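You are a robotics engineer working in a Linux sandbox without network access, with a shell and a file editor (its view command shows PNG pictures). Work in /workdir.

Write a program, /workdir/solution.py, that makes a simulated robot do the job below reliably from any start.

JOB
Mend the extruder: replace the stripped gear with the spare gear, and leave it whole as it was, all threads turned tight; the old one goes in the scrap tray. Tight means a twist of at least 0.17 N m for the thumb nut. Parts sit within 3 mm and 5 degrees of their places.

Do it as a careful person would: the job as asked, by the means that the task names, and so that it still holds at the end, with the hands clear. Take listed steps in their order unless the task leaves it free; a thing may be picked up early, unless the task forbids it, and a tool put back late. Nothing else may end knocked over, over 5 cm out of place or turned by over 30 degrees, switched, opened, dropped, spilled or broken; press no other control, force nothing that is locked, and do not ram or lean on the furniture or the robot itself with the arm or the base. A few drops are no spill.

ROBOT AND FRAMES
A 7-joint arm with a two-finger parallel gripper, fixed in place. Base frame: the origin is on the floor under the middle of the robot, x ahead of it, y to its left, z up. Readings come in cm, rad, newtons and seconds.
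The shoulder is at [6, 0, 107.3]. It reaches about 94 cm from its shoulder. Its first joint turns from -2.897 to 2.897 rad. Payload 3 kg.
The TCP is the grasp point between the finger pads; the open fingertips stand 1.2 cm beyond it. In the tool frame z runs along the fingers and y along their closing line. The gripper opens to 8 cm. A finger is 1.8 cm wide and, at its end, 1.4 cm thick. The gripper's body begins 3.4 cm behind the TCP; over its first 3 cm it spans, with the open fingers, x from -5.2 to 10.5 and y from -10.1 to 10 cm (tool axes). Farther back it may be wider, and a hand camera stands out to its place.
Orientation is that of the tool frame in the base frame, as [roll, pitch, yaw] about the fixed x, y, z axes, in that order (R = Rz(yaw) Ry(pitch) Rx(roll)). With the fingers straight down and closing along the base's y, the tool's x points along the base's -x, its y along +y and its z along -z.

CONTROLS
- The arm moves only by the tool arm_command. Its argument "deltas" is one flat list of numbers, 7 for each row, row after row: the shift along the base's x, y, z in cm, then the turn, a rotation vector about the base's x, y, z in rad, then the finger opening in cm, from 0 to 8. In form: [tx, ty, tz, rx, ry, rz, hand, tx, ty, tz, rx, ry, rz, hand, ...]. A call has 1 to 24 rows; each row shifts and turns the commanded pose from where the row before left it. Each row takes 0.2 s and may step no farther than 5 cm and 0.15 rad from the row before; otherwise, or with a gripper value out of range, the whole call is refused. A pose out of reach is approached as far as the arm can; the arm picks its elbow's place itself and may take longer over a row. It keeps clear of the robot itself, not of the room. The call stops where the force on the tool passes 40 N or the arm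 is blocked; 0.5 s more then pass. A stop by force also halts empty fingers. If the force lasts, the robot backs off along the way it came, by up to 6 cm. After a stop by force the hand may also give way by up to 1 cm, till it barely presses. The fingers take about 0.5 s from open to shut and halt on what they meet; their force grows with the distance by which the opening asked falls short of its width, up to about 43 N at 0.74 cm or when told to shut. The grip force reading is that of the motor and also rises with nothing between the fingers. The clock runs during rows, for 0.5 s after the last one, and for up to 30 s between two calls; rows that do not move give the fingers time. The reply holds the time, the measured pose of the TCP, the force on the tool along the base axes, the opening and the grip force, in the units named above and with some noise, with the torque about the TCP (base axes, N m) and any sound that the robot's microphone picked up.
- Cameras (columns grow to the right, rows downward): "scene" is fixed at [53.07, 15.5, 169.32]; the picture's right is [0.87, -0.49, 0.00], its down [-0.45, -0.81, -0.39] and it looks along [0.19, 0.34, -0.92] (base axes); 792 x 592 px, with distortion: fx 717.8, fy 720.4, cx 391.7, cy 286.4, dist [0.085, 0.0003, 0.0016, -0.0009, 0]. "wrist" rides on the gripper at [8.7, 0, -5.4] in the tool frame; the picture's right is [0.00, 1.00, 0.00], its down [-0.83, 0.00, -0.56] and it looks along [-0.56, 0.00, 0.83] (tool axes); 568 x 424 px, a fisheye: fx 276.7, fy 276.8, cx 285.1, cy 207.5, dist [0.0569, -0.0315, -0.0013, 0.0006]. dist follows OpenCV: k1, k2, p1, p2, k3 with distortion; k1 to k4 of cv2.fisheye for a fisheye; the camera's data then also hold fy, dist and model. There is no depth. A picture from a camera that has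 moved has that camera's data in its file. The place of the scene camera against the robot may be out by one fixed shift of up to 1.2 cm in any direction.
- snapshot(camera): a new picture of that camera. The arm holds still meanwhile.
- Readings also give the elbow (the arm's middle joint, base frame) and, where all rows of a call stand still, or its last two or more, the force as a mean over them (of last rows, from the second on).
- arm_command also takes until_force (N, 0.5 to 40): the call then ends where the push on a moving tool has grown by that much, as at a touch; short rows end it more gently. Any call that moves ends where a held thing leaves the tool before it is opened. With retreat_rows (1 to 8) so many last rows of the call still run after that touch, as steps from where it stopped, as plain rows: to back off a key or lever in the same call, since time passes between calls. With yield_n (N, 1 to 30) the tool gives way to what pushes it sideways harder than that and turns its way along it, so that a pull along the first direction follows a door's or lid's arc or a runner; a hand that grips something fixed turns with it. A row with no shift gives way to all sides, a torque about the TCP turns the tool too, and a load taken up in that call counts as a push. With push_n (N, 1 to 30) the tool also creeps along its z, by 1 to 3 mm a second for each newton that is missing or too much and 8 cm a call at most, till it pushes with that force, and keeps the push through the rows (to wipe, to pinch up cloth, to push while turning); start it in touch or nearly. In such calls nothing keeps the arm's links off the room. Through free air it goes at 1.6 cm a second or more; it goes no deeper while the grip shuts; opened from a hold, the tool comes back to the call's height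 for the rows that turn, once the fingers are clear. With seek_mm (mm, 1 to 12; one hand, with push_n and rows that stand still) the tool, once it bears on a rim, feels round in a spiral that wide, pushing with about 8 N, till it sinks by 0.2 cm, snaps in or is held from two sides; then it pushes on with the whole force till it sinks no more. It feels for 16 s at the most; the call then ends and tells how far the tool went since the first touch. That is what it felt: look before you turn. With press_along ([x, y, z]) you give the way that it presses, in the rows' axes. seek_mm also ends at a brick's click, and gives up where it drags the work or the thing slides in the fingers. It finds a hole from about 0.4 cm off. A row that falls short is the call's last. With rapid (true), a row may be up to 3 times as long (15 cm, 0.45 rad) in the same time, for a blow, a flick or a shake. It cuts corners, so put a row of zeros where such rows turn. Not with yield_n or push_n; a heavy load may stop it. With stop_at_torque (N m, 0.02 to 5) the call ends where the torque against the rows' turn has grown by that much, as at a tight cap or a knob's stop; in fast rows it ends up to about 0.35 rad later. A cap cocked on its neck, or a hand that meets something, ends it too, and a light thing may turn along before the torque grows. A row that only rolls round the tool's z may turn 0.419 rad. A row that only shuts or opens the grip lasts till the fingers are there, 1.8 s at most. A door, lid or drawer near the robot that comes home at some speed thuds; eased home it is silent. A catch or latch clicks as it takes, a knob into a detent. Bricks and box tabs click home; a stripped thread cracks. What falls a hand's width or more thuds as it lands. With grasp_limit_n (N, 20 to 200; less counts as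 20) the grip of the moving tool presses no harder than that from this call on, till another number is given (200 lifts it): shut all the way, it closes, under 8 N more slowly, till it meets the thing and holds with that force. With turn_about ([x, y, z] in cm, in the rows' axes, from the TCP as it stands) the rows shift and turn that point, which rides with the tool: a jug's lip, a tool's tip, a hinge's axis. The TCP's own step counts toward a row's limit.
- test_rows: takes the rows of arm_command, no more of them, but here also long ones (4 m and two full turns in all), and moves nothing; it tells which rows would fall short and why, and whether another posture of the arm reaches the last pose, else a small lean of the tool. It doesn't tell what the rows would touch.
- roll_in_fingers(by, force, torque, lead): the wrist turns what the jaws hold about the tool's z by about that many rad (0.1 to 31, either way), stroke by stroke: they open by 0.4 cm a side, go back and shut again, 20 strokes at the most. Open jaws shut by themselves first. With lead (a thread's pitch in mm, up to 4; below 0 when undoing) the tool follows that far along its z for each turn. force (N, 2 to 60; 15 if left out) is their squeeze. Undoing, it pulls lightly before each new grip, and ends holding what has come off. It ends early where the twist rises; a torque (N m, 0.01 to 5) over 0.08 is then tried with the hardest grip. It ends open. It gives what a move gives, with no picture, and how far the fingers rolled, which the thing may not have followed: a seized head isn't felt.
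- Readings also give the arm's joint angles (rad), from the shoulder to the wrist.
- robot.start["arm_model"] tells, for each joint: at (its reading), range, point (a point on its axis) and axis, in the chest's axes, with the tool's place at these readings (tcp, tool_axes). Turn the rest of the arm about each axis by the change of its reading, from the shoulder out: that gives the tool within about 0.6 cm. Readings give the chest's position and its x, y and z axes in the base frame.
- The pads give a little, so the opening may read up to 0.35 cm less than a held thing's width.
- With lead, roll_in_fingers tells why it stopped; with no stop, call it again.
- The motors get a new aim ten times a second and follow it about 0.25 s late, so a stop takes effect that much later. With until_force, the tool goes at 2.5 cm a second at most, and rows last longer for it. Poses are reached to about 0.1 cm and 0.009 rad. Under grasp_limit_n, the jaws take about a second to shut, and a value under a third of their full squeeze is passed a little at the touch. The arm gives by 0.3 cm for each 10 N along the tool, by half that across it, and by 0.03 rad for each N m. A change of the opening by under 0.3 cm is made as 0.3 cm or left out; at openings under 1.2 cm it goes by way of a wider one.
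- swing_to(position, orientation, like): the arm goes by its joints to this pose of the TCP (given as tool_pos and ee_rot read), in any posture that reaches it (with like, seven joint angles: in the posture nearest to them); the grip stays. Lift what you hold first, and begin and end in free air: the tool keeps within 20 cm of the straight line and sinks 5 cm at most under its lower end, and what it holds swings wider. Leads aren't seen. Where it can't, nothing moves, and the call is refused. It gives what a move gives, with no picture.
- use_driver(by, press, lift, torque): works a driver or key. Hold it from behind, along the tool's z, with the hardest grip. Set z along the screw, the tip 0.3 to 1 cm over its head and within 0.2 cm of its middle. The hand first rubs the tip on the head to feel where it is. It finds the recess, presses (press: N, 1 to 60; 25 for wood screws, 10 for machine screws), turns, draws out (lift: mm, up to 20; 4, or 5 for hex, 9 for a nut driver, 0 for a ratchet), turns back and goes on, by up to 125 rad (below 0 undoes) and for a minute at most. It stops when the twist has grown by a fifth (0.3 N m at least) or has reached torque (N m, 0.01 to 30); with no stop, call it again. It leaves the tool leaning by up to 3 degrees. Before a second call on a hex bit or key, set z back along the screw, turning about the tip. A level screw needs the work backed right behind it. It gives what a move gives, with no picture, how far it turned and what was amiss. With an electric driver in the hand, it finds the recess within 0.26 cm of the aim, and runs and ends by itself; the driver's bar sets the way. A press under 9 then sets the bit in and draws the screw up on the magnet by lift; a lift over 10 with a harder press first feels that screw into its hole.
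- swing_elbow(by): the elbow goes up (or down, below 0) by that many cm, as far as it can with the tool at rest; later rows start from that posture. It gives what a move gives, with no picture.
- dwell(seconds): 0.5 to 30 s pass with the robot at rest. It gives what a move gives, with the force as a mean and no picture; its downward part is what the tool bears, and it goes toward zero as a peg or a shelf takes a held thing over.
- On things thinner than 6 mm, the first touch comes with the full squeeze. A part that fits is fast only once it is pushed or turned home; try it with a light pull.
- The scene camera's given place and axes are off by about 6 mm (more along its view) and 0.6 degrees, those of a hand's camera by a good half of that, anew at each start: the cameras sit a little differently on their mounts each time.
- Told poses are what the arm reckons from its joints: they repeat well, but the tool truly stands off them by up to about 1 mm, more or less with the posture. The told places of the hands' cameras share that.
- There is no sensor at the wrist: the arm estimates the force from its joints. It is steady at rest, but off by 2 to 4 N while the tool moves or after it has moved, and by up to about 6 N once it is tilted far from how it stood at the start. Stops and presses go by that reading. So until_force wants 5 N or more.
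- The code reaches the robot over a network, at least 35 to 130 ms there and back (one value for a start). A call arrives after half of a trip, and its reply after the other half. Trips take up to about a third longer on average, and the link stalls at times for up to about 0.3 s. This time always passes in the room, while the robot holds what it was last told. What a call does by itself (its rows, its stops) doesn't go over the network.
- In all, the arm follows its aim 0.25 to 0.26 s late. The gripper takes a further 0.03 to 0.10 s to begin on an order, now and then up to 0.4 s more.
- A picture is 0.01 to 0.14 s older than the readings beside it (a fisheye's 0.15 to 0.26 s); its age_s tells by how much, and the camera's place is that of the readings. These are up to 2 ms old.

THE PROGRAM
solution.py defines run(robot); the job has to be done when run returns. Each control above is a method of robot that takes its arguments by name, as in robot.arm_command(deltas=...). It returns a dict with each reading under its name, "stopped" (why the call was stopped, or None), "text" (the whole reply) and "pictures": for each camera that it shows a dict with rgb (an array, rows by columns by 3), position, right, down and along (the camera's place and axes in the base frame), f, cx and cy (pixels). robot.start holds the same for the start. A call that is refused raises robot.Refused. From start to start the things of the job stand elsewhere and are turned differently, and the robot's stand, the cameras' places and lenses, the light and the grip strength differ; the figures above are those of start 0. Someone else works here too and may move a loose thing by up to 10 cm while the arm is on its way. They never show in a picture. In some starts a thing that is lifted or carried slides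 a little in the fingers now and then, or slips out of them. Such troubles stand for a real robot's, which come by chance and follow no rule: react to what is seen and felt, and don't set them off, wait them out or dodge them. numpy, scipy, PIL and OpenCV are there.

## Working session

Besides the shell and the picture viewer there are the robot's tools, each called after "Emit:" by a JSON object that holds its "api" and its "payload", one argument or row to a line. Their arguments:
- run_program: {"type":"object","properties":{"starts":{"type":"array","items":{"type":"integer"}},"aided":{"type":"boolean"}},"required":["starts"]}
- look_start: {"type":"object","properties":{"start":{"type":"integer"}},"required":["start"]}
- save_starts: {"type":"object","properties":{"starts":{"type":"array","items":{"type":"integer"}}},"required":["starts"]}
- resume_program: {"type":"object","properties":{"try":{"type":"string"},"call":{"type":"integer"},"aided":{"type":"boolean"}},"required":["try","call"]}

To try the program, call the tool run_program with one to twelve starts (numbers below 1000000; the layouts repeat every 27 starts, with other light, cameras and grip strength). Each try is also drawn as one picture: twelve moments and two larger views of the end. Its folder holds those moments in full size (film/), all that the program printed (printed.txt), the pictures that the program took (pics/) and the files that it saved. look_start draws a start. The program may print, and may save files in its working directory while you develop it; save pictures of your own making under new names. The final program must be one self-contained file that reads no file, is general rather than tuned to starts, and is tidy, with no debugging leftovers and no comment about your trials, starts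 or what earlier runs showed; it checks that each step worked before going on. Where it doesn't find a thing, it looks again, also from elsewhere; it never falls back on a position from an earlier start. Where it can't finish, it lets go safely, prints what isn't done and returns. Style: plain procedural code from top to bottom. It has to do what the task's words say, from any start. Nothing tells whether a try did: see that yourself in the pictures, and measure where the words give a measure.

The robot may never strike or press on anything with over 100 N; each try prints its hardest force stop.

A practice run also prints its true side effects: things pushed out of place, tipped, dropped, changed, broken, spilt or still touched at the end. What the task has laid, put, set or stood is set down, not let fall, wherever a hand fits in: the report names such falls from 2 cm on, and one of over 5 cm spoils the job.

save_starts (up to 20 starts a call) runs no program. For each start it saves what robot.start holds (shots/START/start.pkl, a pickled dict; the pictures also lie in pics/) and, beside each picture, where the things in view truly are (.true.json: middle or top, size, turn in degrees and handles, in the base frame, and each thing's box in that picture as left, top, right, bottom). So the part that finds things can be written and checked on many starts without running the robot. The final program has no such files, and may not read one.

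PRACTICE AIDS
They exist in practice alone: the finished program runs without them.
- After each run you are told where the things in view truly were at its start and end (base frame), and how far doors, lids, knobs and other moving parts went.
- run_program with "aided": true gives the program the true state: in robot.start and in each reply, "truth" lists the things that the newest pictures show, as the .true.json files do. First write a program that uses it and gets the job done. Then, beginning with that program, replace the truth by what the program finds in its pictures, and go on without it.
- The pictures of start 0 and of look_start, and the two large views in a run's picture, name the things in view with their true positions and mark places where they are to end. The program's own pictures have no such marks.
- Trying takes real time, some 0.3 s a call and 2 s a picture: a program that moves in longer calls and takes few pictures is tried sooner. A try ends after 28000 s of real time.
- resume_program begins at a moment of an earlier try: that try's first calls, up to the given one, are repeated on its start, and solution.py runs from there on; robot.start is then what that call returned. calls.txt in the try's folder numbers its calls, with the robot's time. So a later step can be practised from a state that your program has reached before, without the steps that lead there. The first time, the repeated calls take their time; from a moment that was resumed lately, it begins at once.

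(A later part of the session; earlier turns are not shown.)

```bash
cd /workdir; cat src/a_head.py src/b_pictures.py src/c_models.py
```

```text
"""Mend the extruder: take it apart, scrap the stripped gear, build it up again with the spare.

Lengths are in cm, angles in rad, places in the robot's base frame. A pose is (x, y, z, yaw).
A heading is the direction in which the hand camera faces while the fingers point down.
"""
import cv2
import numpy as np
from scipy import ndimage
from scipy.spatial.transform import Rotation

TABLE = 76.0
SHOULDER = np.array([6.0, 0.0])
PLATE = 5.6                    # top of the stand's yellow plate over the table
CARRY = 91.0                   # at this height of the TCP a held part clears the extruder
UP = np.array([0.0, 0.0, 1.0])

state = {}


class Trouble(Exception):
    """The job cannot go on."""


class Mishap(Exception):
    """A step went wrong and has to be done again."""


def unit(angle):
    return np.array([np.cos(angle), np.sin(angle)])


def wrap(angle, period=2 * np.pi):
    return (angle + period / 2) % period - period / 2


def turned(points, angle):
    c, s = np.cos(angle), np.sin(angle)
    return np.asarray(points, float) @ np.array([[c, s], [-s, c]])


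def bearing_of(xy):
    xy = np.asarray(xy)
    return np.arctan2(xy[..., 1] - SHOULDER[1], xy[..., 0] - SHOULDER[0])


def radius_of(xy):
    return np.linalg.norm(np.asarray(xy)[..., :2] - SHOULDER, axis=-1)


def polar(radius, bearing, z):
    return np.array([*(SHOULDER + radius * unit(bearing)), z])


# ---------------------------------------------------------------- pictures

def make_view(picture, opening=None):
    """A picture with its colours taken relative to the wood, and a mask of its usable pixels."""
    view = dict(picture)
    view["axes"] = np.array([picture["right"], picture["down"], picture["along"]], float)
    view["position"] = np.array(picture["position"], float)
    logs = np.log(cv2.GaussianBlur(picture["rgb"].astype(np.float32), (0, 0), 0.7) + 8)
    tint = np.dstack([logs[..., 0] - logs[..., 1], logs[..., 1] - logs[..., 2], logs.mean(-1)])
    woody = (abs(tint[..., 0] - 0.22) < 0.2) & (abs(tint[..., 1] - 0.3) < 0.22) & (tint[..., 2] > 3.6)
    view["tint"] = tint - np.median(tint[woody] if woody.any() else tint.reshape(-1, 3), axis=0)
    view["usable"] = np.ones(tint.shape[:2], np.uint8)
    if picture["model"] == "fisheye":
        mask_hand(view, opening)
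    return view


def lens(view, q):
    """Pixels of points that are given in the camera's own frame."""
    k = view["dist"]
    if view["model"] == "fisheye":
        r = np.hypot(q[..., 0], q[..., 1]) + 1e-9
        angle = np.minimum(np.arctan2(r, q[..., 2]), 1.5)
        a2 = angle * angle
        scale = angle * (1 + a2 * (k[0] + a2 * (k[1] + a2 * (k[2] + a2 * k[3])))) / r
        x, y = q[..., 0] * scale, q[..., 1] * scale
    else:
        depth = np.maximum(q[..., 2], 1.0)
        x, y = np.clip(q[..., 0] / depth, -1.2, 1.2), np.clip(q[..., 1] / depth, -1.2, 1.2)
        r2 = x * x + y * y
        scale = 1 + r2 * (k[0] + r2 * (k[1] + r2 * k[4]))
        x, y = (x * scale + 2 * k[2] * x * y + k[3] * (r2 + 2 * x * x),
                y * scale + k[2] * (r2 + 2 * y * y) + 2 * k[3] * x * y)
    return np.stack([view["f"] * x + view["cx"], view["fy"] * y + view["cy"]], -1)


def camera_pose(view, mount=None):
    """The camera's place and axes; the hand camera's are corrected by the error of its mount."""
    if view["model"] != "fisheye":
        return view["position"], view["axes"]
    mount = state["mount"] if mount is None else mount
    return (view["position"] + mount[:3] @ view["axes"],
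            Rotation.from_rotvec(mount[3:]).as_matrix() @ view["axes"])


def project(view, points, mount=None):
    position, axes = camera_pose(view, mount)
    return lens(view, (np.asarray(points, float) - position) @ axes.T)


def mask_hand(view, opening):
    """Take the fingers, the gripper's body and the dark corners out of the usable pixels."""
    rows, columns = np.indices(view["usable"].shape)
    off_axis = np.hypot(columns - view["cx"], rows - view["cy"]) / view["f"]
    view["usable"][off_axis > 1.04] = 0
    hand = [[(x, y, -3.7) for x in (-9, 4.1) for y in (side, side + 1)] for side in range(-14, 14)]
    for side in (-1, 1):
        pad = [(x, side * (opening / 2 + y), z) for x in (-1.1, 1.1) for y in (-0.1, 1.7) for z in (-1.3, 1.4)]
        link = [(x, side * (opening / 2 + y), z) for x in (-1.4, 1.4)
                for y, z in ((0.9, -0.6), (1.8, 0.4), (4.9, -2.0), (5.2, -4.0), (1.2, -4.0))]
        hand += [pad, link]
    for corners in hand:
        q = (np.array(corners) - state["camera place"]) @ state["camera axes"].T - state["mount"][:3]
        cv2.fillConvexPoly(view["usable"], cv2.convexHull(lens(view, q).astype(np.int32)), 0)


def likeness(view, colour):
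    """How much each pixel looks like a colour, from 0 to 1."""
    if colour not in view:
        warm, yellow, light = np.moveaxis(view["tint"], -1, 0)
        limits = {
            "wood": [(0.1 - abs(warm - 0.02)) / 0.03, (0.17 - abs(yellow - 0.04)) / 0.05, (light + 0.95) / 0.2],
            "yellow": [(yellow - 0.3) / 0.2, (0.08 - warm) / 0.08],
            "red": [(warm - 0.45) / 0.3, (0.15 - yellow) / 0.2],
            "black": [(-0.7 - light) / 0.3, (0.1 - yellow) / 0.15, (0.15 - warm) / 0.15],
            "white": [(-0.2 - warm - yellow) / 0.1, (warm + 0.32) / 0.08, (light + 0.25) / 0.3],
            "blue": [(-0.6 - warm - yellow) / 0.3],
            "brass": [(yellow - 0.12) / 0.12, (0.35 - warm) / 0.1],
            "steel": [(-0.1 - warm - yellow) / 0.15, (0.9 + warm + yellow) / 0.2],
            "brown": [(warm - 0.05) / 0.06, (0.55 - warm) / 0.1, (0.25 - yellow) / 0.1, (-0.3 - light) / 0.25],
        }[colour]
        view[colour] = np.clip(np.min(limits, axis=0), 0, 1).astype(np.float32)
    return view[colour]


def plan_view(view, image, grid, z):
    """An image laid out on a level grid of places at height z, and where it could be seen."""
    pixels = project(view, np.dstack([grid, np.full(grid.shape[:2], z)])).astype(np.float32)
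    seen = cv2.remap(view["usable"], pixels[..., 0], pixels[..., 1], cv2.INTER_NEAREST)
    return cv2.remap(image, pixels[..., 0], pixels[..., 1], cv2.INTER_LINEAR), seen.astype(np.float32)


def colour_map(views, colour, grid, z):
    """The mean likeness to a colour, over the views that show each place."""
    maps = [plan_view(view, likeness(view, colour), grid, z) for view in views]
    return sum(value * seen for value, seen in maps) / np.maximum(sum(seen for _, seen in maps), 1)


def make_grid(centre, half, cell):
    steps = np.arange(-round(half / cell), round(half / cell) + 1) * cell
    return np.dstack(np.meshgrid(centre[0] + steps, centre[1] + steps))


def mean_within(values, stencil):
    return cv2.filter2D(values, -1, (stencil / stencil.sum()).astype(np.float32), borderType=cv2.BORDER_CONSTANT)


def smoothed(image, weight, sigma):
    """An image blurred over its weighted pixels alone."""
    blurred = cv2.GaussianBlur(image * weight, (0, 0), sigma).reshape(image.shape)
    return blurred / (cv2.GaussianBlur(weight, (0, 0), sigma).reshape(weight.shape) + 1e-6)


def spot(views, colour, z, half_size, rounding, centre, reach):
    """Rough poses of patches of a colour with that outline at that height, each with a score, the best first."""
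    cell = 0.4
    grid = make_grid(centre, reach, cell)
    found = colour_map(views, colour, grid, TABLE + z)
    yaws = np.radians(np.arange(0, 180, 5)) if max(half_size) > rounding else [0.0]
    scores = []
    for yaw in yaws:
        local = abs(turned(make_grid((0, 0), np.hypot(*half_size) + 2.5, cell), -yaw))
        outside = np.linalg.norm(np.maximum(local - half_size + rounding, 0), axis=-1) - rounding
        scores.append(mean_within(found, outside < 0) - 1.5 * mean_within(found, abs(outside - 1.4) < 0.8))
    best, turn = np.max(scores, 0), np.argmax(scores, 0)
    peaks = np.argwhere((best == ndimage.maximum_filter(best, 11)) & (best > 0.15))
    spots = [(np.array([*grid[row, column], TABLE, yaws[turn[row, column]]]), best[row, column]) for row, column in peaks]
    return sorted(spots, key=lambda found: -found[1])[:4]

# ---------------------------------------------------------------- the shapes of the things
# A shape is a list of upright prisms: (outline, low, high, name of the top, name of the side).

def disc(radius, at=(0, 0), corners=24):
    return at + radius * unit(np.arange(corners) * 2 * np.pi / corners).T


def slab(half_x, half_y, rounding, at=(0, 0)):
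    """A rectangle with round corners; its sides have many points, as the fisheye bends them."""
    points = []
    for quarter, (a, b) in enumerate([(half_x, half_y), (half_y, half_x)] * 2):
        side = np.c_[np.full(9, a), np.linspace(rounding - b, b - rounding, 9)]
        corner = (a - rounding, b - rounding) + rounding * unit(np.linspace(0, np.pi / 2, 6)[1:-1]).T
        points.append(turned(np.vstack([side, corner]), quarter * np.pi / 2))
    return np.vstack(points) + at


def wheel(teeth, first=0.0):
    """A gear's outline; its first tooth lies so many pitches from the x axis."""
    pitch_radius = 0.075 * teeth
    flank = [(-0.18, -0.14), (0.0, -0.11), (0.15, -0.04), (0.15, 0.04), (0.0, 0.11), (-0.18, 0.14)]
    return np.array([(pitch_radius + out) * unit((k + first) * 2 * np.pi / teeth + across / pitch_radius)
                     for k in range(teeth) for out, across in flank])


def mark(outline, z, name):
    return outline, z, z, name, name


def placed(shape, pose):
    return [(turned(outline, pose[3]) + pose[:2], low + pose[2], high + pose[2], top, side)
            for outline, low, high, top, side in shape]


def gear_shape(colour):
    return [(wheel(28, 0.5), 0, 1.0, colour, colour + " side"), (wheel(12), 1.0, 2.0, "small wheel", "small side"),
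            mark(disc(0.24), 2.0, "bore")]


def stand_shape():
    shape = [(slab(8.5, 5.0, 0.8), 0, 0.8, "base", "base side"),
             (slab(7.8, 3.6, 0.62), 5.15, PLATE, "plate", "plate side"),
             (disc(0.2, (-0.79, 0), 12), PLATE, 9.8, "post", "axle"),
             (disc(0.3, (2.53, 0), 12), PLATE, 9.8, "post", "axle")]
    for x in (-1, 1):
        shape += [(disc(0.58, (6.4 * x, 0), 6), PLATE, 9.1, "post", "post side"),
                  (disc(0.3, (6.4 * x, 0), 12), 9.1, 11.0, "post", "stud"),
                  (slab(0.57, 1.1, 0.05, (3.38, 2.4 * x)), PLATE, 6.47, "plate", "guide"),
                  (slab(0.35, 0.5, 0.05, (3.38, 4.0 * x)), 5.75, 6.35, "fitting", "fitting")]
        for y in (-1, 1):
            screw, ring = (7.0 * x, 2.8 * y), (-3.81 + 1.55 * x, 1.55 * y)
            shape += [(disc(0.5, screw, 8), 0.8, 5.1, "leg", "leg"),
                      (disc(0.29, screw, 12), PLATE, 5.74, "screw", "screw side"),
                      mark(disc(0.13, screw, 12), 5.74, "socket"),
                      mark(disc(0.23, ring, 12), PLATE, "ring"), mark(disc(0.14, ring, 12), PLATE, "plate")]
    return shape


NUT = [(disc(0.85), 0, 0.4, "collar", "collar side"), (disc(1.18), 0.4, 1.4, "nut", "nut side"),
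       mark(disc(0.37), 0, "bore"), mark(disc(0.37), 1.4, "bore")]
SHAPES = {
    "stand": stand_shape(),
    "tray": [(slab(4.5, 5.0, 0.7), 0, 2.5, "rim", "tray side"), mark(slab(4.15, 4.65, 0.4), 2.5, "inside")],
    "pinion": [(wheel(12), 0, 1.0, "pinion", "pinion side"), (disc(0.65), 1.0, 1.9, "pinion", "pinion side")],
    "first nut": NUT,
    "second nut": NUT,
    "cover": [(slab(7.6, 1.5, 1.0), 0, 0.8, "cover", "cover side"), mark(disc(0.78, (-3.81, 0)), 0.8, "window")],
    "spacer": [(disc(0.7), 0, 1.4, "spacer", "spacer side"), mark(disc(0.26), 1.4, "bore")],
    "bearing": [(disc(1.1), 0, 0.9, "steel", "steel side"), mark(disc(0.88), 0.9, "seal"),
                mark(disc(0.58), 0.9, "steel"), mark(disc(0.38), 0.9, "bore")],
    "drive gear": [(disc(0.8), 0, 1.0, "drive", "drive side"), (wheel(32, 0.5), 1.0, 2.0, "drive", "drive side"),
                   (disc(0.8), 2.0, 2.5, "drive", "drive side"), mark(disc(0.36), 2.5, "bore")],
    "stripped gear": gear_shape("brown"),
    "spare gear": gear_shape("white"),
}

# Where each part sits: along the stand, and its foot over the table.
SEATS = {"pinion": (-3.81, PLATE), "stripped gear": (-0.79, PLATE), "spare gear": (-0.79, PLATE),
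         "drive gear": (2.53, PLATE), "spacer": (-0.79, 7.6), "bearing": (2.53, 8.1), "cover": (0.0, 9.1),
         "first nut": (-6.4, 9.9), "second nut": (6.4, 9.9)}

# How each thing shows from afar: a colour, the height of that, and its outline's half size and rounding.
PATCHES = {"stand": ("yellow", PLATE, (7.8, 3.6), 0.6), "tray": ("red", 1.5, (4.5, 5.0), 0.7),
           "first nut": ("brass", 0.9, (1.2, 1.2), 1.2), "second nut": ("brass", 0.9, (1.2, 1.2), 1.2),
           "cover": ("black", 0.6, (7.6, 1.5), 1.0), "spacer": ("blue", 0.8, (0.8, 0.8), 0.8),
           "bearing": ("steel", 0.8, (1.1, 1.1), 1.1), "drive gear": ("red", 1.6, (2.4, 2.4), 2.4),
           "stripped gear": ("brown", 1.0, (2.1, 2.1), 2.1), "spare gear": ("white", 1.0, (2.1, 2.1), 2.1)}

# The turn after which a thing is the same again, and the steps in which its turn is sought. Round things have none.
TURNS = {"stand": (2 * np.pi, np.pi), "tray": (np.pi, np.pi / 2), "cover": (2 * np.pi, np.pi),
         "drive gear": (np.pi / 16, np.pi / 64), "stripped gear": (np.pi / 2, np.pi / 60),
         "spare gear": (np.pi / 2, np.pi / 60)}

# How each part is held: the TCP over its foot, its width between the pads, and the opening to clear it.
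GRIPS = {"first nut": (1.4, 2.3, 3.6), "second nut": (1.4, 2.3, 3.6), "cover": (1.35, 2.95, 4.4),
         "spacer": (1.4, 1.35, 3.0), "bearing": (1.35, 2.13, 3.6), "drive gear": (2.5, 5.03, 6.4),
         "stripped gear": (2.4, 2.0, 3.2), "spare gear": (2.4, 2.0, 3.4)}


def shape_of(name):
    """A thing's shape as it is now: the stand comes with the parts that sit on it."""
    shape = SHAPES[name]
    if name == "stand":
        for part, turn in state["fitted"].items():
            shape = shape + placed(SHAPES[part], (SEATS[part][0], 0, SEATS[part][1], turn))
    return shape


def seat_of(name):
    x, y, _, yaw = state["at"]["stand"]
    return np.array([*((x, y) + SEATS[name][0] * unit(yaw)), TABLE + SEATS[name][1]])


# ---------------------------------------------------------------- fitting shapes to pictures

def frame(pose):
    """The matrix of a pose. A fifth number tips it over about its y axis, a sixth then spins it about its own z."""
    matrix = np.eye(4)
    matrix[:3, :3], matrix[:3, 3] = Rotation.from_euler("ZYZ", [*pose[3:], 0, 0][:3]).as_matrix(), pose[:3]
    return matrix


def seen_from(view, matrix, mount=None):
    """From a thing's own frame to that of a view's camera."""
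    position, axes = camera_pose(view, mount)
    return np.vstack([np.c_[axes, -axes @ position], (0, 0, 0, 1)]) @ matrix


def corners_of(shape, matrix):
    corners = np.vstack([np.c_[prism[0], np.full(len(prism[0]), z)] for prism in shape for z in prism[1:3]])
    return corners @ matrix[:3, :3].T + matrix[:3, 3]


def paint(view, shape, relative, window, scale):
    """Which face of a shape each point of a window shows (0 for none), at so many points a pixel."""
    left, top, right, bottom = window
    names = sorted({name for prism in shape for name in prism[3:]})
    canvas = np.zeros(((bottom - top) * scale, (right - left) * scale), np.uint8)
    eye = np.linalg.inv(relative)[2, 3]
    shape = sorted(shape, key=lambda prism: -max(eye - prism[2], prism[1] - eye))
    pixels = (lens(view, corners_of(shape, relative)) - (left, top) + 0.5) * scale - 0.5
    rims = np.split(np.round(pixels * 16).astype(np.int32), np.cumsum([len(prism[0]) for prism in shape for _ in "lh"]))
    for (_, low, high, face_name, side_name), lower, upper in zip(shape, rims[::2], rims[1::2]):
        if high > low:
            for quad in np.stack([upper, np.roll(upper, 1, 0), np.roll(lower, 1, 0), lower], 1):
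                cv2.fillConvexPoly(canvas, quad, names.index(side_name) + 1, cv2.LINE_8, 4)
        if not low < eye < high:
            cv2.fillPoly(canvas, [upper if eye > low else lower], names.index(face_name) + 1, cv2.LINE_8, 4)
    return canvas, names


def covered_by(view, name, matrix):
    """The pixels of a view that a thing covers."""
    return paint(view, shape_of(name), seen_from(view, matrix), (0, 0, *view["usable"].shape[::-1]), 1)[0] > 0


def nudge(twist, pivot):
    """The matrix of a small shift and a small turn about a pivot."""
    matrix = np.eye(4)
    matrix[:3, :3] = Rotation.from_rotvec(twist[3:]).as_matrix()
    matrix[:3, 3] = twist[:3] + pivot - matrix[:3, :3] @ pivot
    return matrix


def compare(view, shape, relative, blur, pivot=None, ways=()):
    """Paint a shape, colour its faces to suit the picture, and compare the edges of both.

    Returns the share of the picture's edges that is explained, and the normal equations
    for the given ones of the six ways in which the shape can be nudged.
    """
    corners, limit = corners_of(shape, relative), np.array(view["usable"].shape[::-1])
    pixels = lens(view, corners)
    low = np.clip(pixels.min(0) - 4 * blur - 4, 0, limit - 8).astype(int)
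    window = left, top, right, bottom = *low, *np.clip(pixels.max(0) + 4 * blur + 4, low + 8, limit).astype(int)
    size, scale = (right - left, bottom - top), 1 if blur > 3 else 3
    usable = view["usable"][top:bottom, left:right, None].astype(np.float32)

    def edges(image, softness):
        return smoothed(image, usable, np.hypot(blur, softness)) - smoothed(image, usable, 3 * blur)

    def shrunk(image):
        return cv2.resize(image, size, interpolation=cv2.INTER_AREA)

    red, green, blue = np.moveaxis(view["rgb"][top:bottom, left:right].astype(np.float32), -1, 0)
    seen = edges(np.dstack([(red + green + blue) / 3, 1.5 * (red - green), 1.5 * (green - blue)]), 0)
    canvas, names = paint(view, shape, relative, window, scale)
    faces = np.dstack([shrunk((canvas == k + 1).astype(np.float32)) for k in range(len(names))])
    near = (cv2.GaussianBlur(faces.sum(-1), (0, 0), 1.5 * blur) > 0.03) & (usable[..., 0] > 0)
    if near.sum() < 30:
        return 0.0, np.zeros((6, 6)), np.zeros(6)
    faces, seen, weight = edges(faces, 0.8)[near], seen[near], np.ones((near.sum(), 1), np.float32)
    for _ in range(3):
        colours = np.linalg.solve(faces.T @ (weight * faces) + 0.05 * np.eye(len(names)), faces.T @ (weight * seen))
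        error = seen - faces @ colours
        spread = (error ** 2).sum(-1, keepdims=True)
        weight = 1 / (1 + spread / (4 * spread.mean()))
    palette = np.vstack([np.zeros(3), colours]).astype(np.float32)
    slopes = np.zeros((6, *error.shape))
    for k in ways:
        step = 0.6 * blur * np.linalg.norm(corners.mean(0)) / view["f"]
        step /= 1 if k < 3 else np.linalg.norm(corners.std(0))
        ahead, behind = (shrunk(palette[paint(view, shape, relative @ nudge(np.eye(6)[k] * way, pivot), window, scale)[0]])
                         for way in (step, -step))
        slopes[k] = edges(ahead - behind, 0.8)[near] / (2 * step)
    weighted = (slopes * weight).reshape(6, -1) / (spread.mean() * 20 * blur ** 2)
    return 1 - spread.sum() / (seen ** 2).sum(), weighted @ slopes.reshape(6, -1).T, weighted @ error.ravel()


def fit(views, shape, relative_of, guess, doubt, blurs):
    """The values for which the shape, at relative_of(view, values), suits the views best; and how well it suits each.

    Doubt is how far off each value's guess may be; a value without doubt stays.
    """
    guess, doubt = np.array(guess, float), np.array(doubt, float)
    values, pivot = guess.copy(), corners_of(shape, np.eye(4)).mean(0)
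    for blur in blurs:
        normal, pull, shares = np.eye(len(values)), (guess - values) / np.maximum(doubt, 1e-9), []
        for view in views:
            relative = relative_of(view, values)
            moves = [np.linalg.solve(relative, relative_of(view, values + 0.001 * way)) for way in np.diag(doubt)]
            twists = 1000 * np.array([[*(move[:3] @ (*pivot, 1) - pivot), *Rotation.from_matrix(move[:3, :3]).as_rotvec()]
                                      for move in moves])
            share, firmness, push = compare(view, shape, relative, blur, pivot, np.nonzero(abs(twists).max(0) > 1e-4)[0])
            normal, pull, shares = normal + twists @ firmness @ twists.T, pull + twists @ push, shares + [share]
        values += 1.3 * doubt * np.linalg.solve(normal, pull)
    return values, np.array(shares)


def fit_pose(views, name, guess, blurs):
    """The pose of a thing that rests at a known height, and the share of its edges that this explains."""
    pose, shares = fit(views, shape_of(name), lambda view, pose: seen_from(view, frame(pose)),
                       guess, [1, 1, 0, 0.2 * (name in TURNS)], blurs)
    return pose, shares.max()


def best_pose(views, name, poses, blur):
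    """Of several poses for a thing, the one that suits the views best."""
    shape = shape_of(name)
    shares = [sum(compare(view, shape, seen_from(view, frame(pose)), blur)[0] for view in views) for pose in poses]
    return np.array(poses[np.argmax(shares)])
```

```bash
cd /workdir; cat src/d_motion.py src/e_bench.py
```

```text
# ---------------------------------------------------------------- moving the arm

def tool_axes(heading, lean=0.0):
    """Fingers down and the camera facing along the heading; a lean tips the fingers forward."""
    return Rotation.from_euler("yz", [-lean, heading]).as_matrix() @ np.diag([-1.0, 1.0, -1.0])


def wrist_turn(heading, places):
    """How far a heading turns the wrist's last joint from the middle of its range."""
    return wrap(heading - bearing_of(places) - np.pi / 4)


def within_reach(places, heading, lean):
    along = tool_axes(heading, lean)[:, 2]
    outward = (places - (*SHOULDER, 0)) * (1, 1, 0)
    outward = outward - (outward @ along)[..., None] * along
    wrist = places - 21.4 * along - 8.8 * outward / np.linalg.norm(outward, axis=-1, keepdims=True)
    return ((np.linalg.norm(wrist - (*SHOULDER, 107.3), axis=-1) < 70.8) & (radius_of(places) > 38)
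            & (abs(wrist_turn(heading, places)) < 2.6))


def take_reading(reply):
    state["reading"] = reply
    state["tcp"] = np.array(reply["tool_pos"], float)
    state["tcp axes"] = Rotation.from_euler("xyz", reply["ee_rot"]).as_matrix()
    return reply


def heading_of(axes):
    return np.arctan2(-axes[0, 1], axes[1, 1])


def aim_from_reading():
    """Take the measured pose for the commanded one, as the robot does after a stop."""
    axes = state["tcp axes"]
    state["aim"], state["aim axes"], state["heading"] = state["tcp"].copy(), axes, heading_of(axes)
    state["lean"] = np.arctan2(axes[:2, 2] @ unit(state["heading"]), -axes[2, 2])


def line(place=None, heading=None, lean=None, opening=None, step=4.0, turn=0.135, rest=0):
    """Waypoints from the commanded pose straight to another, and so many more that rest there."""
    place = state["aim"] if place is None else place
    heading = state["heading"] if heading is None else heading
    swing = (wrist_turn(heading, place) - wrist_turn(state["heading"], state["aim"])
             + wrap(bearing_of(place) - bearing_of(state["aim"])))
    begin = np.array([*state["aim"], state["heading"], state["lean"]])
    way = np.array([*(place - state["aim"]), swing, 0 if lean is None else lean - state["lean"]])
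    count = int(np.ceil(max(np.linalg.norm(way[:3]) / step, np.linalg.norm(way[3:]) / turn, 1)))
    poses = [begin + way * min(k / count, 1) for k in range(1, count + rest + 1)]
    return [(pose[:3], pose[3], pose[4], state["opening"] if opening is None else opening) for pose in poses]


def follow(waypoints, **options):
    """Run one row for each (place, heading, lean, opening). Returns why it was stopped, if it was."""
    for first in range(0, len(waypoints), 24):
        begin, rows = state["aim"], []
        for place, heading, lean, opening in waypoints[first:first + 24]:
            shift = np.round(place - state["aim"], 2)
            turn = np.round(Rotation.from_matrix(tool_axes(heading, lean) @ state["aim axes"].T).as_rotvec(), 3)
            rows += [*shift, *turn, opening]
            state["aim"] = state["aim"] + shift
            state["aim axes"] = Rotation.from_rotvec(turn).as_matrix() @ state["aim axes"]
            state.update(heading=heading, lean=lean, opening=opening)
        reply = take_reading(state["robot"].arm_command(deltas=[float(value) for value in rows], **options))
        stopped = reply["stopped"] or next((key for key in reply if key.startswith("out of reach")), None)
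        if stopped:
            way = state["aim"] - begin
            if "row's line" in stopped and way @ way > 1e-4:
                state["aim"] = begin + way * ((state["tcp"] - begin) @ way) / (way @ way)
            else:
                aim_from_reading()
        if state["held"] and reply["grip_width"] < GRIPS[state["held"]][1] - 0.6:
            raise Mishap(f"the {state['held']} slipped from the fingers")
        if stopped:
            return stopped
    return None


def move(place=None, heading=None, lean=None, opening=None, **pace):
    """A move through free air."""
    stopped = follow(line(place, heading, lean, opening, **pace))
    if stopped:
        raise Mishap("the arm was stopped: " + stopped)


def settle(place, heading, lean):
    """Go to a pose nearby, and make up for what the arm falls short of it."""
    move(place, heading, lean, step=1.0, rest=2)
    aim_from_reading()
    move(place, heading, lean, rest=2)


def feel_to(z, force=8.0, step=0.5):
    """Go straight up or down to a height. Returns whether something was in the way."""
    return bool(follow(line(np.array([*state["aim"][:2], z]), step=step), until_force=force))


def set_grip(opening, force=25):
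    follow(line(opening=opening), grasp_limit_n=force)


def rise():
    if state["aim"][2] < CARRY - 0.3:
        move(np.array([*state["aim"][:2], CARRY]), step=2.5)


def travel(place, heading, lean, opening):
    """Up, across, and with care down to a pose."""
    if np.linalg.norm(place[:2] - state["aim"][:2]) > 1.5 or abs(wrap(heading - state["heading"])) > 0.3:
        rise()
    move(np.array([*place[:2], max(place[2], min(state["aim"][2], CARRY))]), heading, lean, opening, rest=2)
    if state["aim"][2] > place[2] + 0.3 and feel_to(place[2]):
        raise Mishap("something is in the hand's way")
    settle(place, heading, lean)


def look():
    view = make_view(state["robot"].snapshot(camera="wrist")["pictures"]["wrist"], state["reading"]["grip_width"])
    view["hand"] = np.array([*state["tcp"], heading_of(state["tcp axes"])])
    return view


def unfold(bearing):
    """Face along a bearing, high over the bench and with the elbow up."""
    angles = Rotation.from_matrix(tool_axes(bearing)).as_euler("xyz")
    take_reading(state["robot"].swing_to(position=polar(50, bearing, 106).tolist(), orientation=angles.tolist(),
                                         like=[float(bearing), 0, 0, 2.1, 0, 1.0, 0]))
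    aim_from_reading()


# ---------------------------------------------------------------- the bench

CELL = 0.5                     # of the bench's maps


def find_table_edge(views, centre):
    """The table's front edge as (normal, distance), or None.

    The floor is wooden as well, but only on the table do the views agree about the grain.
    """
    grid = make_grid(centre, 45, 0.25)
    grains, weights = [], []
    for view in views:
        tint, seen = plan_view(view, view["tint"] * np.float32([4, 4, 1]), grid, TABLE)
        wood = plan_view(view, likeness(view, "wood"), grid, TABLE)[0] > 0.1
        weights.append(cv2.erode(seen * wood, np.ones((5, 5)))[..., None])
        grains.append(smoothed(tint, weights[-1], 1.5) - smoothed(tint, weights[-1], 8))
    grains, weights = np.array(grains), np.array(weights)
    count = weights.sum(0)
    squares = ((grains - (grains * weights).sum(0) / np.maximum(count, 1)) ** 2 * weights).sum(0)
    known = count[..., 0] >= 2
    discord = np.log(np.clip((squares / np.maximum(count - 1, 1)).sum(-1)[known], 1e-4, 5e-3))
    best = (0.0, None)
    for angle in bearing_of(centre) + np.radians(np.arange(-85, 85, 0.5)):
        depth = grid[known] @ unit(angle)
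        slot = ((depth - depth.min()) / 0.25).astype(int)
        before = np.cumsum(np.bincount(slot))
        excess = np.cumsum(np.bincount(slot, discord - discord.mean()))
        split = excess / np.sqrt(before * (len(slot) - before) + 1) / discord.std()
        if split.max() > best[0]:
            best = (split.max(), (unit(angle), depth.min() + 0.25 * split.argmax()))
    return best[1] if best[0] > 0.4 else None


def carve_heights(views, grid):
    """How high things may stand at each place: all is empty through which some view sees wood."""
    woods = [cv2.morphologyEx((likeness(view, "wood") > 0.4) * view["usable"], cv2.MORPH_OPEN, np.ones((6, 6)))
             for view in views]
    standing = np.ones(grid.shape[:2], bool)
    heights = np.zeros(grid.shape[:2])
    for z in np.arange(0.0, 18.0, 1.0):
        standing &= sum(plan_view(view, wood, grid, TABLE + z)[0] for view, wood in zip(views, woods)) == 0
        heights[standing] = z + 1
    return heights

def map_bench(views, centre):
    """Note how high things stand round a place, and how far each place lies from the table's edge."""
    grid = make_grid(centre, 50, CELL)
    heights = carve_heights(views, grid)
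    leaning_back = 7 + 2 * CELL * ndimage.distance_transform_edt(heights > 0)
    state.update(grid=grid, heights=np.minimum(heights, leaning_back))
    state["edge"] = find_table_edge(views, centre) or state["edge"]
    for name, pose in state["at"].items():
        note(name, pose)


def cells(points):
    """The column and the row of the bench's maps for each point."""
    steps = np.round((points[..., :2] - state["grid"][0, 0]) / CELL).astype(np.int32)
    return np.clip(steps, 0, len(state["grid"]) - 1)


def heights_of(shape):
    heights = np.zeros_like(state["heights"])
    for outline, _, high, _, _ in sorted(shape, key=lambda prism: prism[2]):
        cv2.fillPoly(heights, [cells(outline)], high - TABLE)
    return heights


def note(name, pose):
    """Remember where a thing is; on the map, its own shape stands in for what the survey made of it."""
    state["at"][name] = np.array(pose)
    distance = CELL * ndimage.distance_transform_edt(heights_of(placed(shape_of(name), pose)) == 0)
    state["heights"][distance <= (3.0 if name == "stand" else 1.5)] = 0


def free_room(without=None, booked=()):
    """For each level over the table and each place, the distance sideways to whatever comes up to it."""
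    shapes = [placed(shape_of(name), pose) for name, pose in state["at"].items() if name != without]
    heights = np.max([state["heights"], *map(heights_of, [*shapes, *booked])], axis=0)
    taken = [heights > max(level - 0.7, 0) for level in np.arange(0, 16, CELL)]
    distance = ndimage.distance_transform_edt
    return CELL * np.array([distance(~mask) - distance(mask) for mask in taken])


def clearance(room, places, heading, lean, opening):
    """How far the hand stays from everything, with the TCP at each of these places."""
    fingers = [(x, side * (opening / 2 + y), z) for side in (-1, 1) for x in (-0.9, 0.9)
               for y, z in ((0, 1.2), (1.4, 1.2), (2.6, -0.5), (4.0, -1.8))]
    body = [(x, y, -3.4) for x in (-4.1, -2, 0, 2, 4.1) for y in np.linspace(-10.1, 10.1, 11)]
    stalk = [(x, y, -3.4) for x in (-5.2, 6.3, 8.4, 10.5) for y in (-2.5, 0, 2.5)]
    points = places[..., None, :] + np.array(fingers + body + stalk) @ tool_axes(heading, lean).T
    columns, rows = np.moveaxis(cells(points), -1, 0)
    levels = np.floor((points[..., 2] - TABLE) / CELL).astype(int)
    return np.where(levels < 0, -5, room[np.clip(levels, 0, len(room) - 1), rows, columns]).min(-1)


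def grip_offset(name, heading, lean):
    """From a part's foot to the TCP that holds it."""
    fingertips = GRIPS[name][0] - 1.2 + 0.9 * abs(np.sin(lean))
    return fingertips * UP - 1.2 * tool_axes(heading, lean)[:, 2]


def holds_of(name):
    """The turns of the hand against a part in which it can be held; on a gear, each pad meets two teeth."""
    if name in ("stripped gear", "spare gear"):
        return np.radians([quarter + side for quarter in range(0, 360, 90) for side in (-15, 15)])
    return np.arange(0, 2 * np.pi - 0.01, {"cover": np.pi}.get(name, np.pi / 16))


def seat_heading(name, hold):
    """The heading, along the stand, in which a part so held is turned as it belongs."""
    stand = state["at"]["stand"]
    half_turn = np.pi * (abs(wrist_turn(stand[3], stand)) > np.pi / 2)
    return stand[3] + half_turn + (wrap(hold - half_turn, TURNS[name][0]) if name in TURNS else 0)


def plan_grip(name):
    """The place, heading and lean for taking a part from the table; upright, unless it lies too far for that."""
    pose, room, best = state["at"][name], free_room(name), (0.4, None)
    for lean in (0.0, -0.3, -0.5):
        for hold in holds_of(name):
            heading = pose[3] + hold
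            place = pose[:3] + grip_offset(name, heading, lean)
            if within_reach(place, heading, lean) and abs(wrist_turn(seat_heading(name, hold), seat_of(name))) < 2.7:
                free = min(clearance(room, place, heading, lean, GRIPS[name][2]), 2.5)
                score = free + 2 * lean + 1 - 0.1 * abs(wrap(heading - state["heading"]))
                if free > 0.4 and score > best[0]:
                    best = (score, (place, heading, lean))
    return best[1]


def best_parking(name, hold, lean, booked, thrifty):
    """The place and heading for setting a part down on bare table, or None.

    It is near the stand and far from the edge and from other things; to be thrifty, it is at the end of the reach.
    """
    room, stand, best = free_room(booked=booked), state["at"]["stand"], (-np.inf, None)
    spots = make_grid(stand, 40, 1.0).reshape(-1, 2)
    outline = np.vstack([prism[0] for prism in SHAPES[name]])
    outline = outline[::1 + len(outline) // 80]
    for heading in np.arange(0, 2 * np.pi, np.pi / 12):
        places = np.c_[spots, np.full(len(spots), TABLE)] + grip_offset(name, heading, lean)
        places = places[within_reach(places, heading, lean) & (radius_of(places) < 78.5 + 1.2 * np.sin(lean))]
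        rim = places[:, None, :2] + turned(outline, heading - hold)
        columns, rows = np.moveaxis(cells(rim), -1, 0)
        free = np.minimum(room[0, rows, columns].min(-1), clearance(room, places, heading, lean, GRIPS[name][2]))
        inland = ((rim + places[:, None, :2]) / 2 @ state["edge"][0]).min(-1) - state["edge"][1]
        score = (6 * np.minimum(free, 2.5) + 1.5 * np.minimum(inland, 9) - 1.5 * abs(wrist_turn(heading, places))
                 - 0.5 * np.linalg.norm(places[:, :2] - stand[:2], axis=1) - 2 * np.maximum(radius_of(places) - 75, 0))
        if thrifty:
            score = 0.1 * score + radius_of(rim).mean(-1) - 2 * free
        score[(free < 1.0) | (inland < 0)] = -np.inf
        if len(score) and score.max() > best[0]:
            best = (score.max(), (places[score.argmax()], heading))
    return best[1]


def plan_parking(name, hold, lean):
    """Where to set the held part down, so that there is room for the spare's grip and for the parts yet to come off."""
    fingers = [mark(slab(0.9, 4.6, 0.1), 0.1, "fingers")]
    spare = "spare gear" in state["at"] and plan_grip("spare gear")
    by_size = ("cover", "drive gear", "spare gear", "stripped gear", "first nut", "second nut", "bearing", "spacer")
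    to_come = state["fitted"].keys() - {"stripped gear"} if "stripped gear" in state["fitted"] else ()
    for thrifty, others in ((False, to_come), (True, to_come), (True, ())):
        booked, plans = [placed(fingers, (*spare[0][:2], TABLE, spare[1]))] if spare and others else [], {}
        for part in by_size:
            if part == name or part in others:
                plans[part] = best_parking(part, *((hold, lean) if part == name else (0.0, 0.0)), booked, thrifty)
                if plans[part] is None:
                    break
                booked.append(placed(SHAPES[part] + fingers, (*plans[part][0][:2], TABLE, plans[part][1])))
        else:
            return plans[name]
    raise Trouble(f"there is no room on the table for the {name}")


def plan_scrapping():
    """The place and heading for letting the stripped gear go in the tray, as low as the hand fits in."""
    tray, room, best = state["at"]["tray"], free_room("tray"), (-np.inf, None)
    spots = tray[:2] + turned(make_grid((0, 0), 0.8, 0.8).reshape(-1, 2), tray[3])
    for gap in (0.0, 0.5, 1.0):
        places = np.c_[spots, np.full(len(spots), TABLE + 0.4 + GRIPS["stripped gear"][0] + gap)]
        for heading in tray[3] + np.arange(0, 2 * np.pi, np.pi / 12):
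            score = (np.minimum(clearance(room, places, heading, 0.0, 3.0), 2.5) - 1.2 * gap
                     - 0.4 * np.linalg.norm(spots - tray[:2], axis=1) - 0.1 * abs(wrap(heading - state["heading"])))
            score[~within_reach(places, heading, 0.0)] = -np.inf
            if score.max() > best[0]:
                best = (score.max(), (places[score.argmax()], heading, 0.0))
    return best[1]
```

```bash
cd /workdir; cat src/f_finding.py src/g_handling.py src/z_run.py
```

```text
# ---------------------------------------------------------------- finding things

def survey(bearing):
    """Five pictures of the bench round a bearing."""
    rise()
    views = []
    for side, radius, lean in ((0.36, 62, -0.35), (0, 48, -0.2), (-0.36, 62, -0.35), (-0.13, 68, -0.4), (0.13, 68, -0.4)):
        move(polar(radius, bearing + side, 106), bearing + side, lean, rest=3)
        views.append(look())
    return views


def calibrate(stand):
    """Look at the stand from five sides, and find its pose together with the error of the camera's mount."""
    bearing, shape, views = bearing_of(stand), shape_of("stand"), []
    for turn, lean, z, back in ((0, -0.2, 96, 1), (-1.25, 0, 92, 1), (0, 0, 92, 0), (1.25, 0, 92, 1), (1.25, -0.2, 96, 2)):
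        move(polar(min(radius_of(stand) - back, 77 + 15 * lean), bearing, z), bearing + turn, lean, rest=3)
        views.append(look())
    both_ways = [fit_pose(views[1:4], "stand", stand + (0, 0, 0, turn), (8, 5))[0] for turn in (0, np.pi)]
    values, shares = fit(views, shape, lambda view, values: seen_from(view, frame(values[:4]), values[4:]),
                         [*best_pose(views, "stand", both_ways, 5), 0, 0, 0, 0, 0, 0],
                         [1, 1, 0, 0.1, 0.3, 0.3, 0.6, 0.006, 0.006, 0.006], (8, 5, 5, 3.5, 3.5, 2, 2, 2, 1.2, 1.2))
    if shares.min() < 0.4:
        return []
    state["at"]["stand"], state["mount"] = values[:4], values[4:]
    return views


def get_to_know_bench():
    """Find the stand, calibrate the hand camera on it, and map what is round it."""
    scene = make_view(state["robot"].start["pictures"]["scene"])
    bearings = [bearing_of(pose) for pose, _ in spot([scene], *PATCHES["stand"], SHOULDER, 100)[:1]]
    bearings += [0.8, 0.1, 1.5, -0.6, -1.3]
    for _ in range(8):
        bearing = bearings.pop(0) if bearings else 0.4
        unfold(bearing)
        views = survey(bearing)
        for stand, score in spot(views, *PATCHES["stand"], polar(68, bearing, TABLE), 35)[:1]:
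            if score > 0.25 and abs(wrap(bearing_of(stand) - bearing)) > 0.2:
                bearings.insert(0, bearing_of(stand))
            elif score > 0.25:
                close_views = calibrate(stand)
                if close_views:
                    map_bench(views + close_views, stand)
                if state["edge"]:
                    for name in ("spare gear", "tray"):
                        pick_out(views, name)
                    return
                bearings.insert(0, bearing_of(stand) + 0.05)
    raise Trouble("the extruder was not found")


def is_another(name, pose):
    """Whether a place is that of some other thing."""
    return any(other != name and np.linalg.norm(pose[:2] - place[:2]) < (4.0 if other == "stand" else 1.2)
               for other, place in state["at"].items())


def pick_out(views, name, tried=()):
    """Take the likeliest place of a thing in a survey for its place, until a close look tells."""
    best = 0.2
    for pose, score in spot(views, *PATCHES[name], state["grid"].mean((0, 1)), 45):
        score -= 0.3 * sum(np.linalg.norm(pose[:2] - place[:2]) < 2 for place in tried)
        on_table = pose[:2] @ state["edge"][0] > state["edge"][1] - 2.5
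        if score > best and on_table and radius_of(pose) < 92 and not is_another(name, pose):
            best, state["at"][name] = score, pose
    return name in state["at"]


def held_pose(view):
    """Where the held part ought to be when a view is taken."""
    heading = view["hand"][3]
    return np.array([*(view["hand"][:3] - grip_offset(state["held"], heading, state["lean"])), heading - state["hold"]])


def shows_colour(view, name, pose):
    covered = covered_by(view, name, frame(pose)) & (view["usable"] > 0)
    return covered.sum() > 40 and likeness(view, PATCHES[name][0])[covered].mean() > 0.15


def sight(view, name):
    """Note where a close view shows a thing, at or near its last place. Returns whether it does."""
    if state["held"]:
        hidden = ndimage.binary_dilation(covered_by(view, state["held"], frame(held_pose(view))), iterations=6)
        view = dict(view, usable=view["usable"] * ~hidden)
    last = state["at"][name]
    period, step = TURNS.get(name, (1, 1))
    for rough in [last] + [pose for pose, _ in spot([view], *PATCHES[name], last, 12)]:
        pose = fit_pose([view], name, rough, (6, 4, 3.5))[0]
        if rough is not last or step < 0.1:
            pose = best_pose([view], name, [pose + (0, 0, 0, turn) for turn in np.arange(0, period, step)], 1.5)
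        pose, share = fit_pose([view], name, pose, (2, 2, 1.2, 1.2))
        if share > 0.4 and shows_colour(view, name, pose) and not is_another(name, pose):
            note(name, pose)
            return True
    return False


def find(name):
    """See a thing from straight above; where it is not at its last place, survey the bench for it."""
    tried = []
    for aside in (0.0, 0.15, -0.3, 0.3, -0.15, None):
        if name in state["at"]:
            last = state["at"][name]
            travel(polar(np.clip(radius_of(last) - 3, 40, 76), bearing_of(last), CARRY), bearing_of(last), 0.0, None)
            if sight(look(), name):
                return
            tried.append(state["at"].pop(name))
        if aside is not None:
            centre = state["grid"].mean((0, 1))
            views = survey(bearing_of(centre) + aside)
            map_bench(views, centre)
            pick_out(views, name, tried)
    raise Trouble(f"the {name} was not found")


# ---------------------------------------------------------------- handling the parts

STROKE = 2.6                   # of the wrist, in turning a nut
LEAD = 0.1 / (2 * np.pi)       # of the nuts' thread, for each rad


def over_seat(name, hold):
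    """Bring the hand over a part's seat, as the hand camera shows that from there. Returns its view."""
    seen = False
    for _ in range(6):
        place = np.array([*seat_of(name)[:2], CARRY])
        heading = bearing_of(place) + hold if "nut" in name else seat_heading(name, hold)
        if seen and np.linalg.norm(place - state["tcp"]) < 0.6:
            settle(place, heading, 0.0)
            return seen
        travel(place, heading, 0.0, None if state["held"] else GRIPS[name][2])
        view = look()
        seen = sight(view, "stand") and view
        if not seen:
            find("stand")
    raise Mishap("the extruder does not stay in its place")


def grasp(name, place, force=25):
    """From over a part, go down round it and shut the fingers."""
    heading, lean = state["heading"], state["lean"]
    if feel_to(place[2]):
        raise Mishap(f"the fingers met something on their way to the {name}")
    settle(place, heading, lean)
    set_grip(0, force)
    if abs(state["reading"]["grip_width"] - GRIPS[name][1]) > 0.2:
        raise Mishap(f"the fingers did not get hold of the {name}")


def let_go(name):
    state["held"] = None
    set_grip(GRIPS[name][2])


def nut_stroke(angle, turn=0.38, **options):
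    """Turn the gripped nut along its thread. Returns why that was stopped, if it was."""
    return follow(line(state["aim"] + angle * LEAD * UP, state["heading"] + angle, turn=turn), **options)


def regrip_nut(name, heading, force):
    set_grip(GRIPS[name][2] - 0.2)
    move(np.array([*seat_of(name)[:2], state["aim"][2]]), heading, 0.0, turn=0.38, rest=1)
    set_grip(0, force)
    if abs(state["reading"]["grip_width"] - GRIPS[name][1]) > 0.2:
        raise Mishap(f"the fingers lost the {name}")


def undo_nut(name):
    """Turn the gripped nut, stroke by stroke, until it follows a light pull."""
    first = state["heading"]
    for _ in range(30):
        if nut_stroke(STROKE):
            raise Mishap(f"the {name} jammed")
        threaded, before = state["aim"], state["tcp"][2]
        move(threaded + 0.14 * UP, rest=2)
        if state["tcp"][2] - before > 0.085 and not feel_to(threaded[2] + 0.5, 5, 0.1):
            return
        move(threaded)
        state["raised"][name] = threaded[2] - seat_of(name)[2] - GRIPS[name][0]
        regrip_nut(name, first, 30)
    raise Trouble(f"the {name} does not come off")


def do_up_nut(name):
    """Run the gripped nut down its stud, and turn it until it has twice stood a twist well over that asked."""
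    first, firm = state["heading"], 0
    move(state["aim"] - 0.08 * UP)
    for _ in range(36):
        if firm == 0:
            stopped = nut_stroke(-STROKE, stop_at_torque=0.25)
        else:
            stopped = nut_stroke(-0.8, 0.05, stop_at_torque=0.33)
        if stopped and "torque" not in stopped:
            raise Mishap(f"the {name} jammed")
        firm = firm + 1 if stopped else 0
        state["raised"][name] = max(state["aim"][2] - seat_of(name)[2] - GRIPS[name][0], 0)
        if firm == 3:
            return
        regrip_nut(name, first, 200 if firm else 30)
    raise Trouble(f"the {name} does not come tight")


def take_off(name):
    hold = -STROKE / 2 if "nut" in name else holds_of(name)[0]
    if name == "cover":
        hold = wrap(seat_heading("spacer", 0) - state["at"]["stand"][3])
    over_seat(name, hold)
    grasp(name, seat_of(name) + (GRIPS[name][0] + state["raised"].get(name, 0)) * UP, 30)
    if "nut" in name:
        undo_nut(name)
    state["hold"] = state["heading"] - state["at"]["stand"][3] - state["fitted"].pop(name)
    state["held"] = name
    if feel_to(CARRY, 12):
        raise Mishap(f"the {name} sticks on its way up")


def pick_up(name):
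    find(name)
    for _ in range(5):
        plan = plan_grip(name)
        if plan is None:
            raise Trouble(f"the hand cannot get at the {name}")
        place, heading, lean = plan
        if np.linalg.norm(place + 6 * UP - state["tcp"]) < 0.5 and abs(wrap(heading - state["heading"])) < 0.1:
            settle(place + 6 * UP, heading, lean)
            grasp(name, place)
            state.update(held=name, hold=heading - state["at"].pop(name)[3])
            state["gripped"] = shift_in_hand(look())
            return
        travel(place + 6 * UP, heading, lean, GRIPS[name][2])
        if not sight(look(), name):
            break
    raise Mishap(f"the {name} is not where it was")


def shift_in_hand(view):
    """How far the held part is from where it ought to be: along the heading, upward and turned; and how well it fits."""
    pose, shape, ahead = held_pose(view), SHAPES[state["held"]], unit(view["hand"][3])
    values, shares = fit([view], lambda values: (placed(shape, pose + (*(values[0] * ahead), *values[1:])), None),
                         [0, 0, 0], [0.025, 0.025, 0.01], [0.3, 0.3, 0.05], (4, 3.5, 2, 2, 1.2, 1.2))
    return np.array([*values, shares[0]])


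def park(name):
    """Set the held part down on bare table."""
    lean = state["lean"] if abs(state["lean"]) > 0.1 else 0.0
    place, heading = plan_parking(name, state["hold"], lean)
    travel(place + 6 * UP, heading, lean, None)
    if not feel_to(place[2] + 0.8):
        feel_to(place[2] - 0.6, 5, 0.2)
    if state["tcp"][2] > place[2] + 0.7:
        raise Mishap("something lies where the part was to be set down")
    let_go(name)
    note(name, [*(place - grip_offset(name, heading, lean)), heading - state["hold"]])
    move(state["aim"] + 6 * UP, step=2.0, rest=3)
    if not sight(look(), name):
        find(name)


def scrap(name):
    """Lay the held gear in the tray."""
    find("tray")
    place, heading, lean = plan_scrapping()
    travel(place + 6 * UP, heading, lean, None)
    tray = state["at"]["tray"]
    if not sight(look(), "tray") or np.linalg.norm(state["at"]["tray"][:2] - tray[:2]) > 0.5:
        raise Mishap("the tray has moved")
    if not feel_to(place[2] + 0.5):
        feel_to(place[2] - 0.3, 5, 0.2)
    if state["tcp"][2] > place[2] + 0.9:
        raise Mishap("the hand does not get down to the tray")
    let_go(name)
    rise()


def thread_on(name):
    """From over its seat, feel the held part down its axle or stud, and its teeth into mesh."""
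    heading, nut = state["heading"], "nut" in name
    home = seat_of(name) + (GRIPS[name][0] + 0.6 * nut) * UP
    tip = TABLE + (11.0 if nut or name == "cover" else 9.8) + GRIPS[name][0]
    misses = [(0, 0), (0.08, 0), (-0.08, 0), (0, 0.08), (0, -0.08), (0.16, 0), (-0.16, 0)]
    turns = [0, 1, -1, 2, -2, 3, -3]
    pitch = 2 * np.pi / (28 if name == "spare gear" else 32)
    feel_to(tip + 0.4)
    while misses and turns:
        settle(np.array([*(home[:2] + turned(misses[0], heading)), state["aim"][2]]), heading + turns[0] * pitch / 7, 0.0)
        feel_to(home[2] - 0.35, 6, 0.25)
        short = state["tcp"][2] - home[2]
        if short < 0.2:
            return turns[0] * pitch / 7
        (turns if "gear" in name and short < 1.3 else misses).pop(0)
        move(np.array([*state["aim"][:2], state["aim"][2] + 0.35]))
    return None


def put_on(name):
    """Put the held part in its place on the extruder."""
    turn = None
    if abs(state["lean"]) < 0.1:
        view = over_seat(name, STROKE / 2 if "nut" in name else state["hold"])
        state["carried"] = shift_in_hand(view)
        turn = thread_on(name)
    if turn is None:
        feel_to(CARRY, 12)
        park(name)
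        raise Mishap(f"the {name} has to be gripped anew")
    state["fitted"][name], state["held"] = turn, None
    if "nut" in name:
        do_up_nut(name)
    let_go(name)
    rise()


def recover():
    """After a mishap, see what the hand still holds and get it clear."""
    name = state["held"]
    if name and state["reading"]["grip_width"] < GRIPS[name][1] - 0.6:
        state["held"] = None
        state["at"][name] = np.array([*state["tcp"][:2], TABLE, state["heading"] - state["hold"]])
    if not state["held"] and state["opening"] == 0:
        set_grip(min(state["reading"]["grip_width"] + 1.2, 8))
    feel_to(max(CARRY, state["aim"][2]), 15)


def bring(name, deliver):
    """Take a part from wherever it is and deliver it, beginning again after any mishap."""
    for _ in range(6):
        try:
            if name in state["fitted"]:
                take_off(name)
            elif state["held"] != name:
                pick_up(name)
            return deliver(name)
        except Mishap as mishap:
            print(f"Trying again: {mishap}.")
            recover()
    raise Trouble(f"the {name} could not be brought to its place")


def drag_stand(goal):
    """Slide the whole extruder over the table by its cover."""
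    over_seat("cover", wrap(seat_heading("spacer", 0) - state["at"]["stand"][3]))
    grasp("cover", seat_of("cover") + GRIPS["cover"][0] * UP, 30)
    move(state["aim"] + (*(goal[:2] - state["at"]["stand"][:2]), 0), step=0.3, rest=2)
    let_go("cover")
    state["at"]["stand"][:2] = goal[:2]
    find("stand")


# ---------------------------------------------------------------- the job

def begin(robot):
    state.clear()
    state.update(robot=robot, mount=np.zeros(6), opening=8.0, held=None, edge=None, at={}, raised={})
    state["fitted"] = {name: 0.0 for name in SEATS if name != "spare gear"}
    take_reading(robot.start)
    aim_from_reading()
    camera = robot.start["pictures"]["wrist"]
    state["camera place"] = (np.array(camera["position"]) - state["tcp"]) @ state["tcp axes"]
    state["camera axes"] = np.array([camera["right"], camera["down"], camera["along"]]) @ state["tcp axes"]


def mend():
    get_to_know_bench()
    for name in ("tray", "spare gear"):
        find(name)
    home = state["at"]["stand"].copy()
    too_far = max(radius_of(seat_of(name)) for name in ("first nut", "second nut")) - 79.0
    working_place = polar(radius_of(home) - too_far, bearing_of(home), TABLE) if too_far > 0.5 else home[:3]
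    state["at"]["stand"][:3] = working_place
    plan = plan_grip("spare gear")
    state["at"]["stand"][:3] = home[:3]
    if plan is None or plan[2]:
        bring("spare gear", park)
    if too_far > 0.5:
        drag_stand(working_place)
    in_the_way = ["first nut", "second nut", "cover", "spacer", "bearing", "drive gear"]
    for name in in_the_way:
        bring(name, park)
    bring("stripped gear", scrap)
    for name in ["spare gear", *reversed(in_the_way)]:
        bring(name, put_on)
    if too_far > 0.5:
        drag_stand(home)
    move(polar(55, bearing_of(home), 104), bearing_of(home), 0.0)


def run(robot):
    begin(robot)
    try:
        mend()
        print("The extruder is mended.")
    except (Trouble, Mishap) as trouble:
        print(f"The job is not done: {trouble}.")
```

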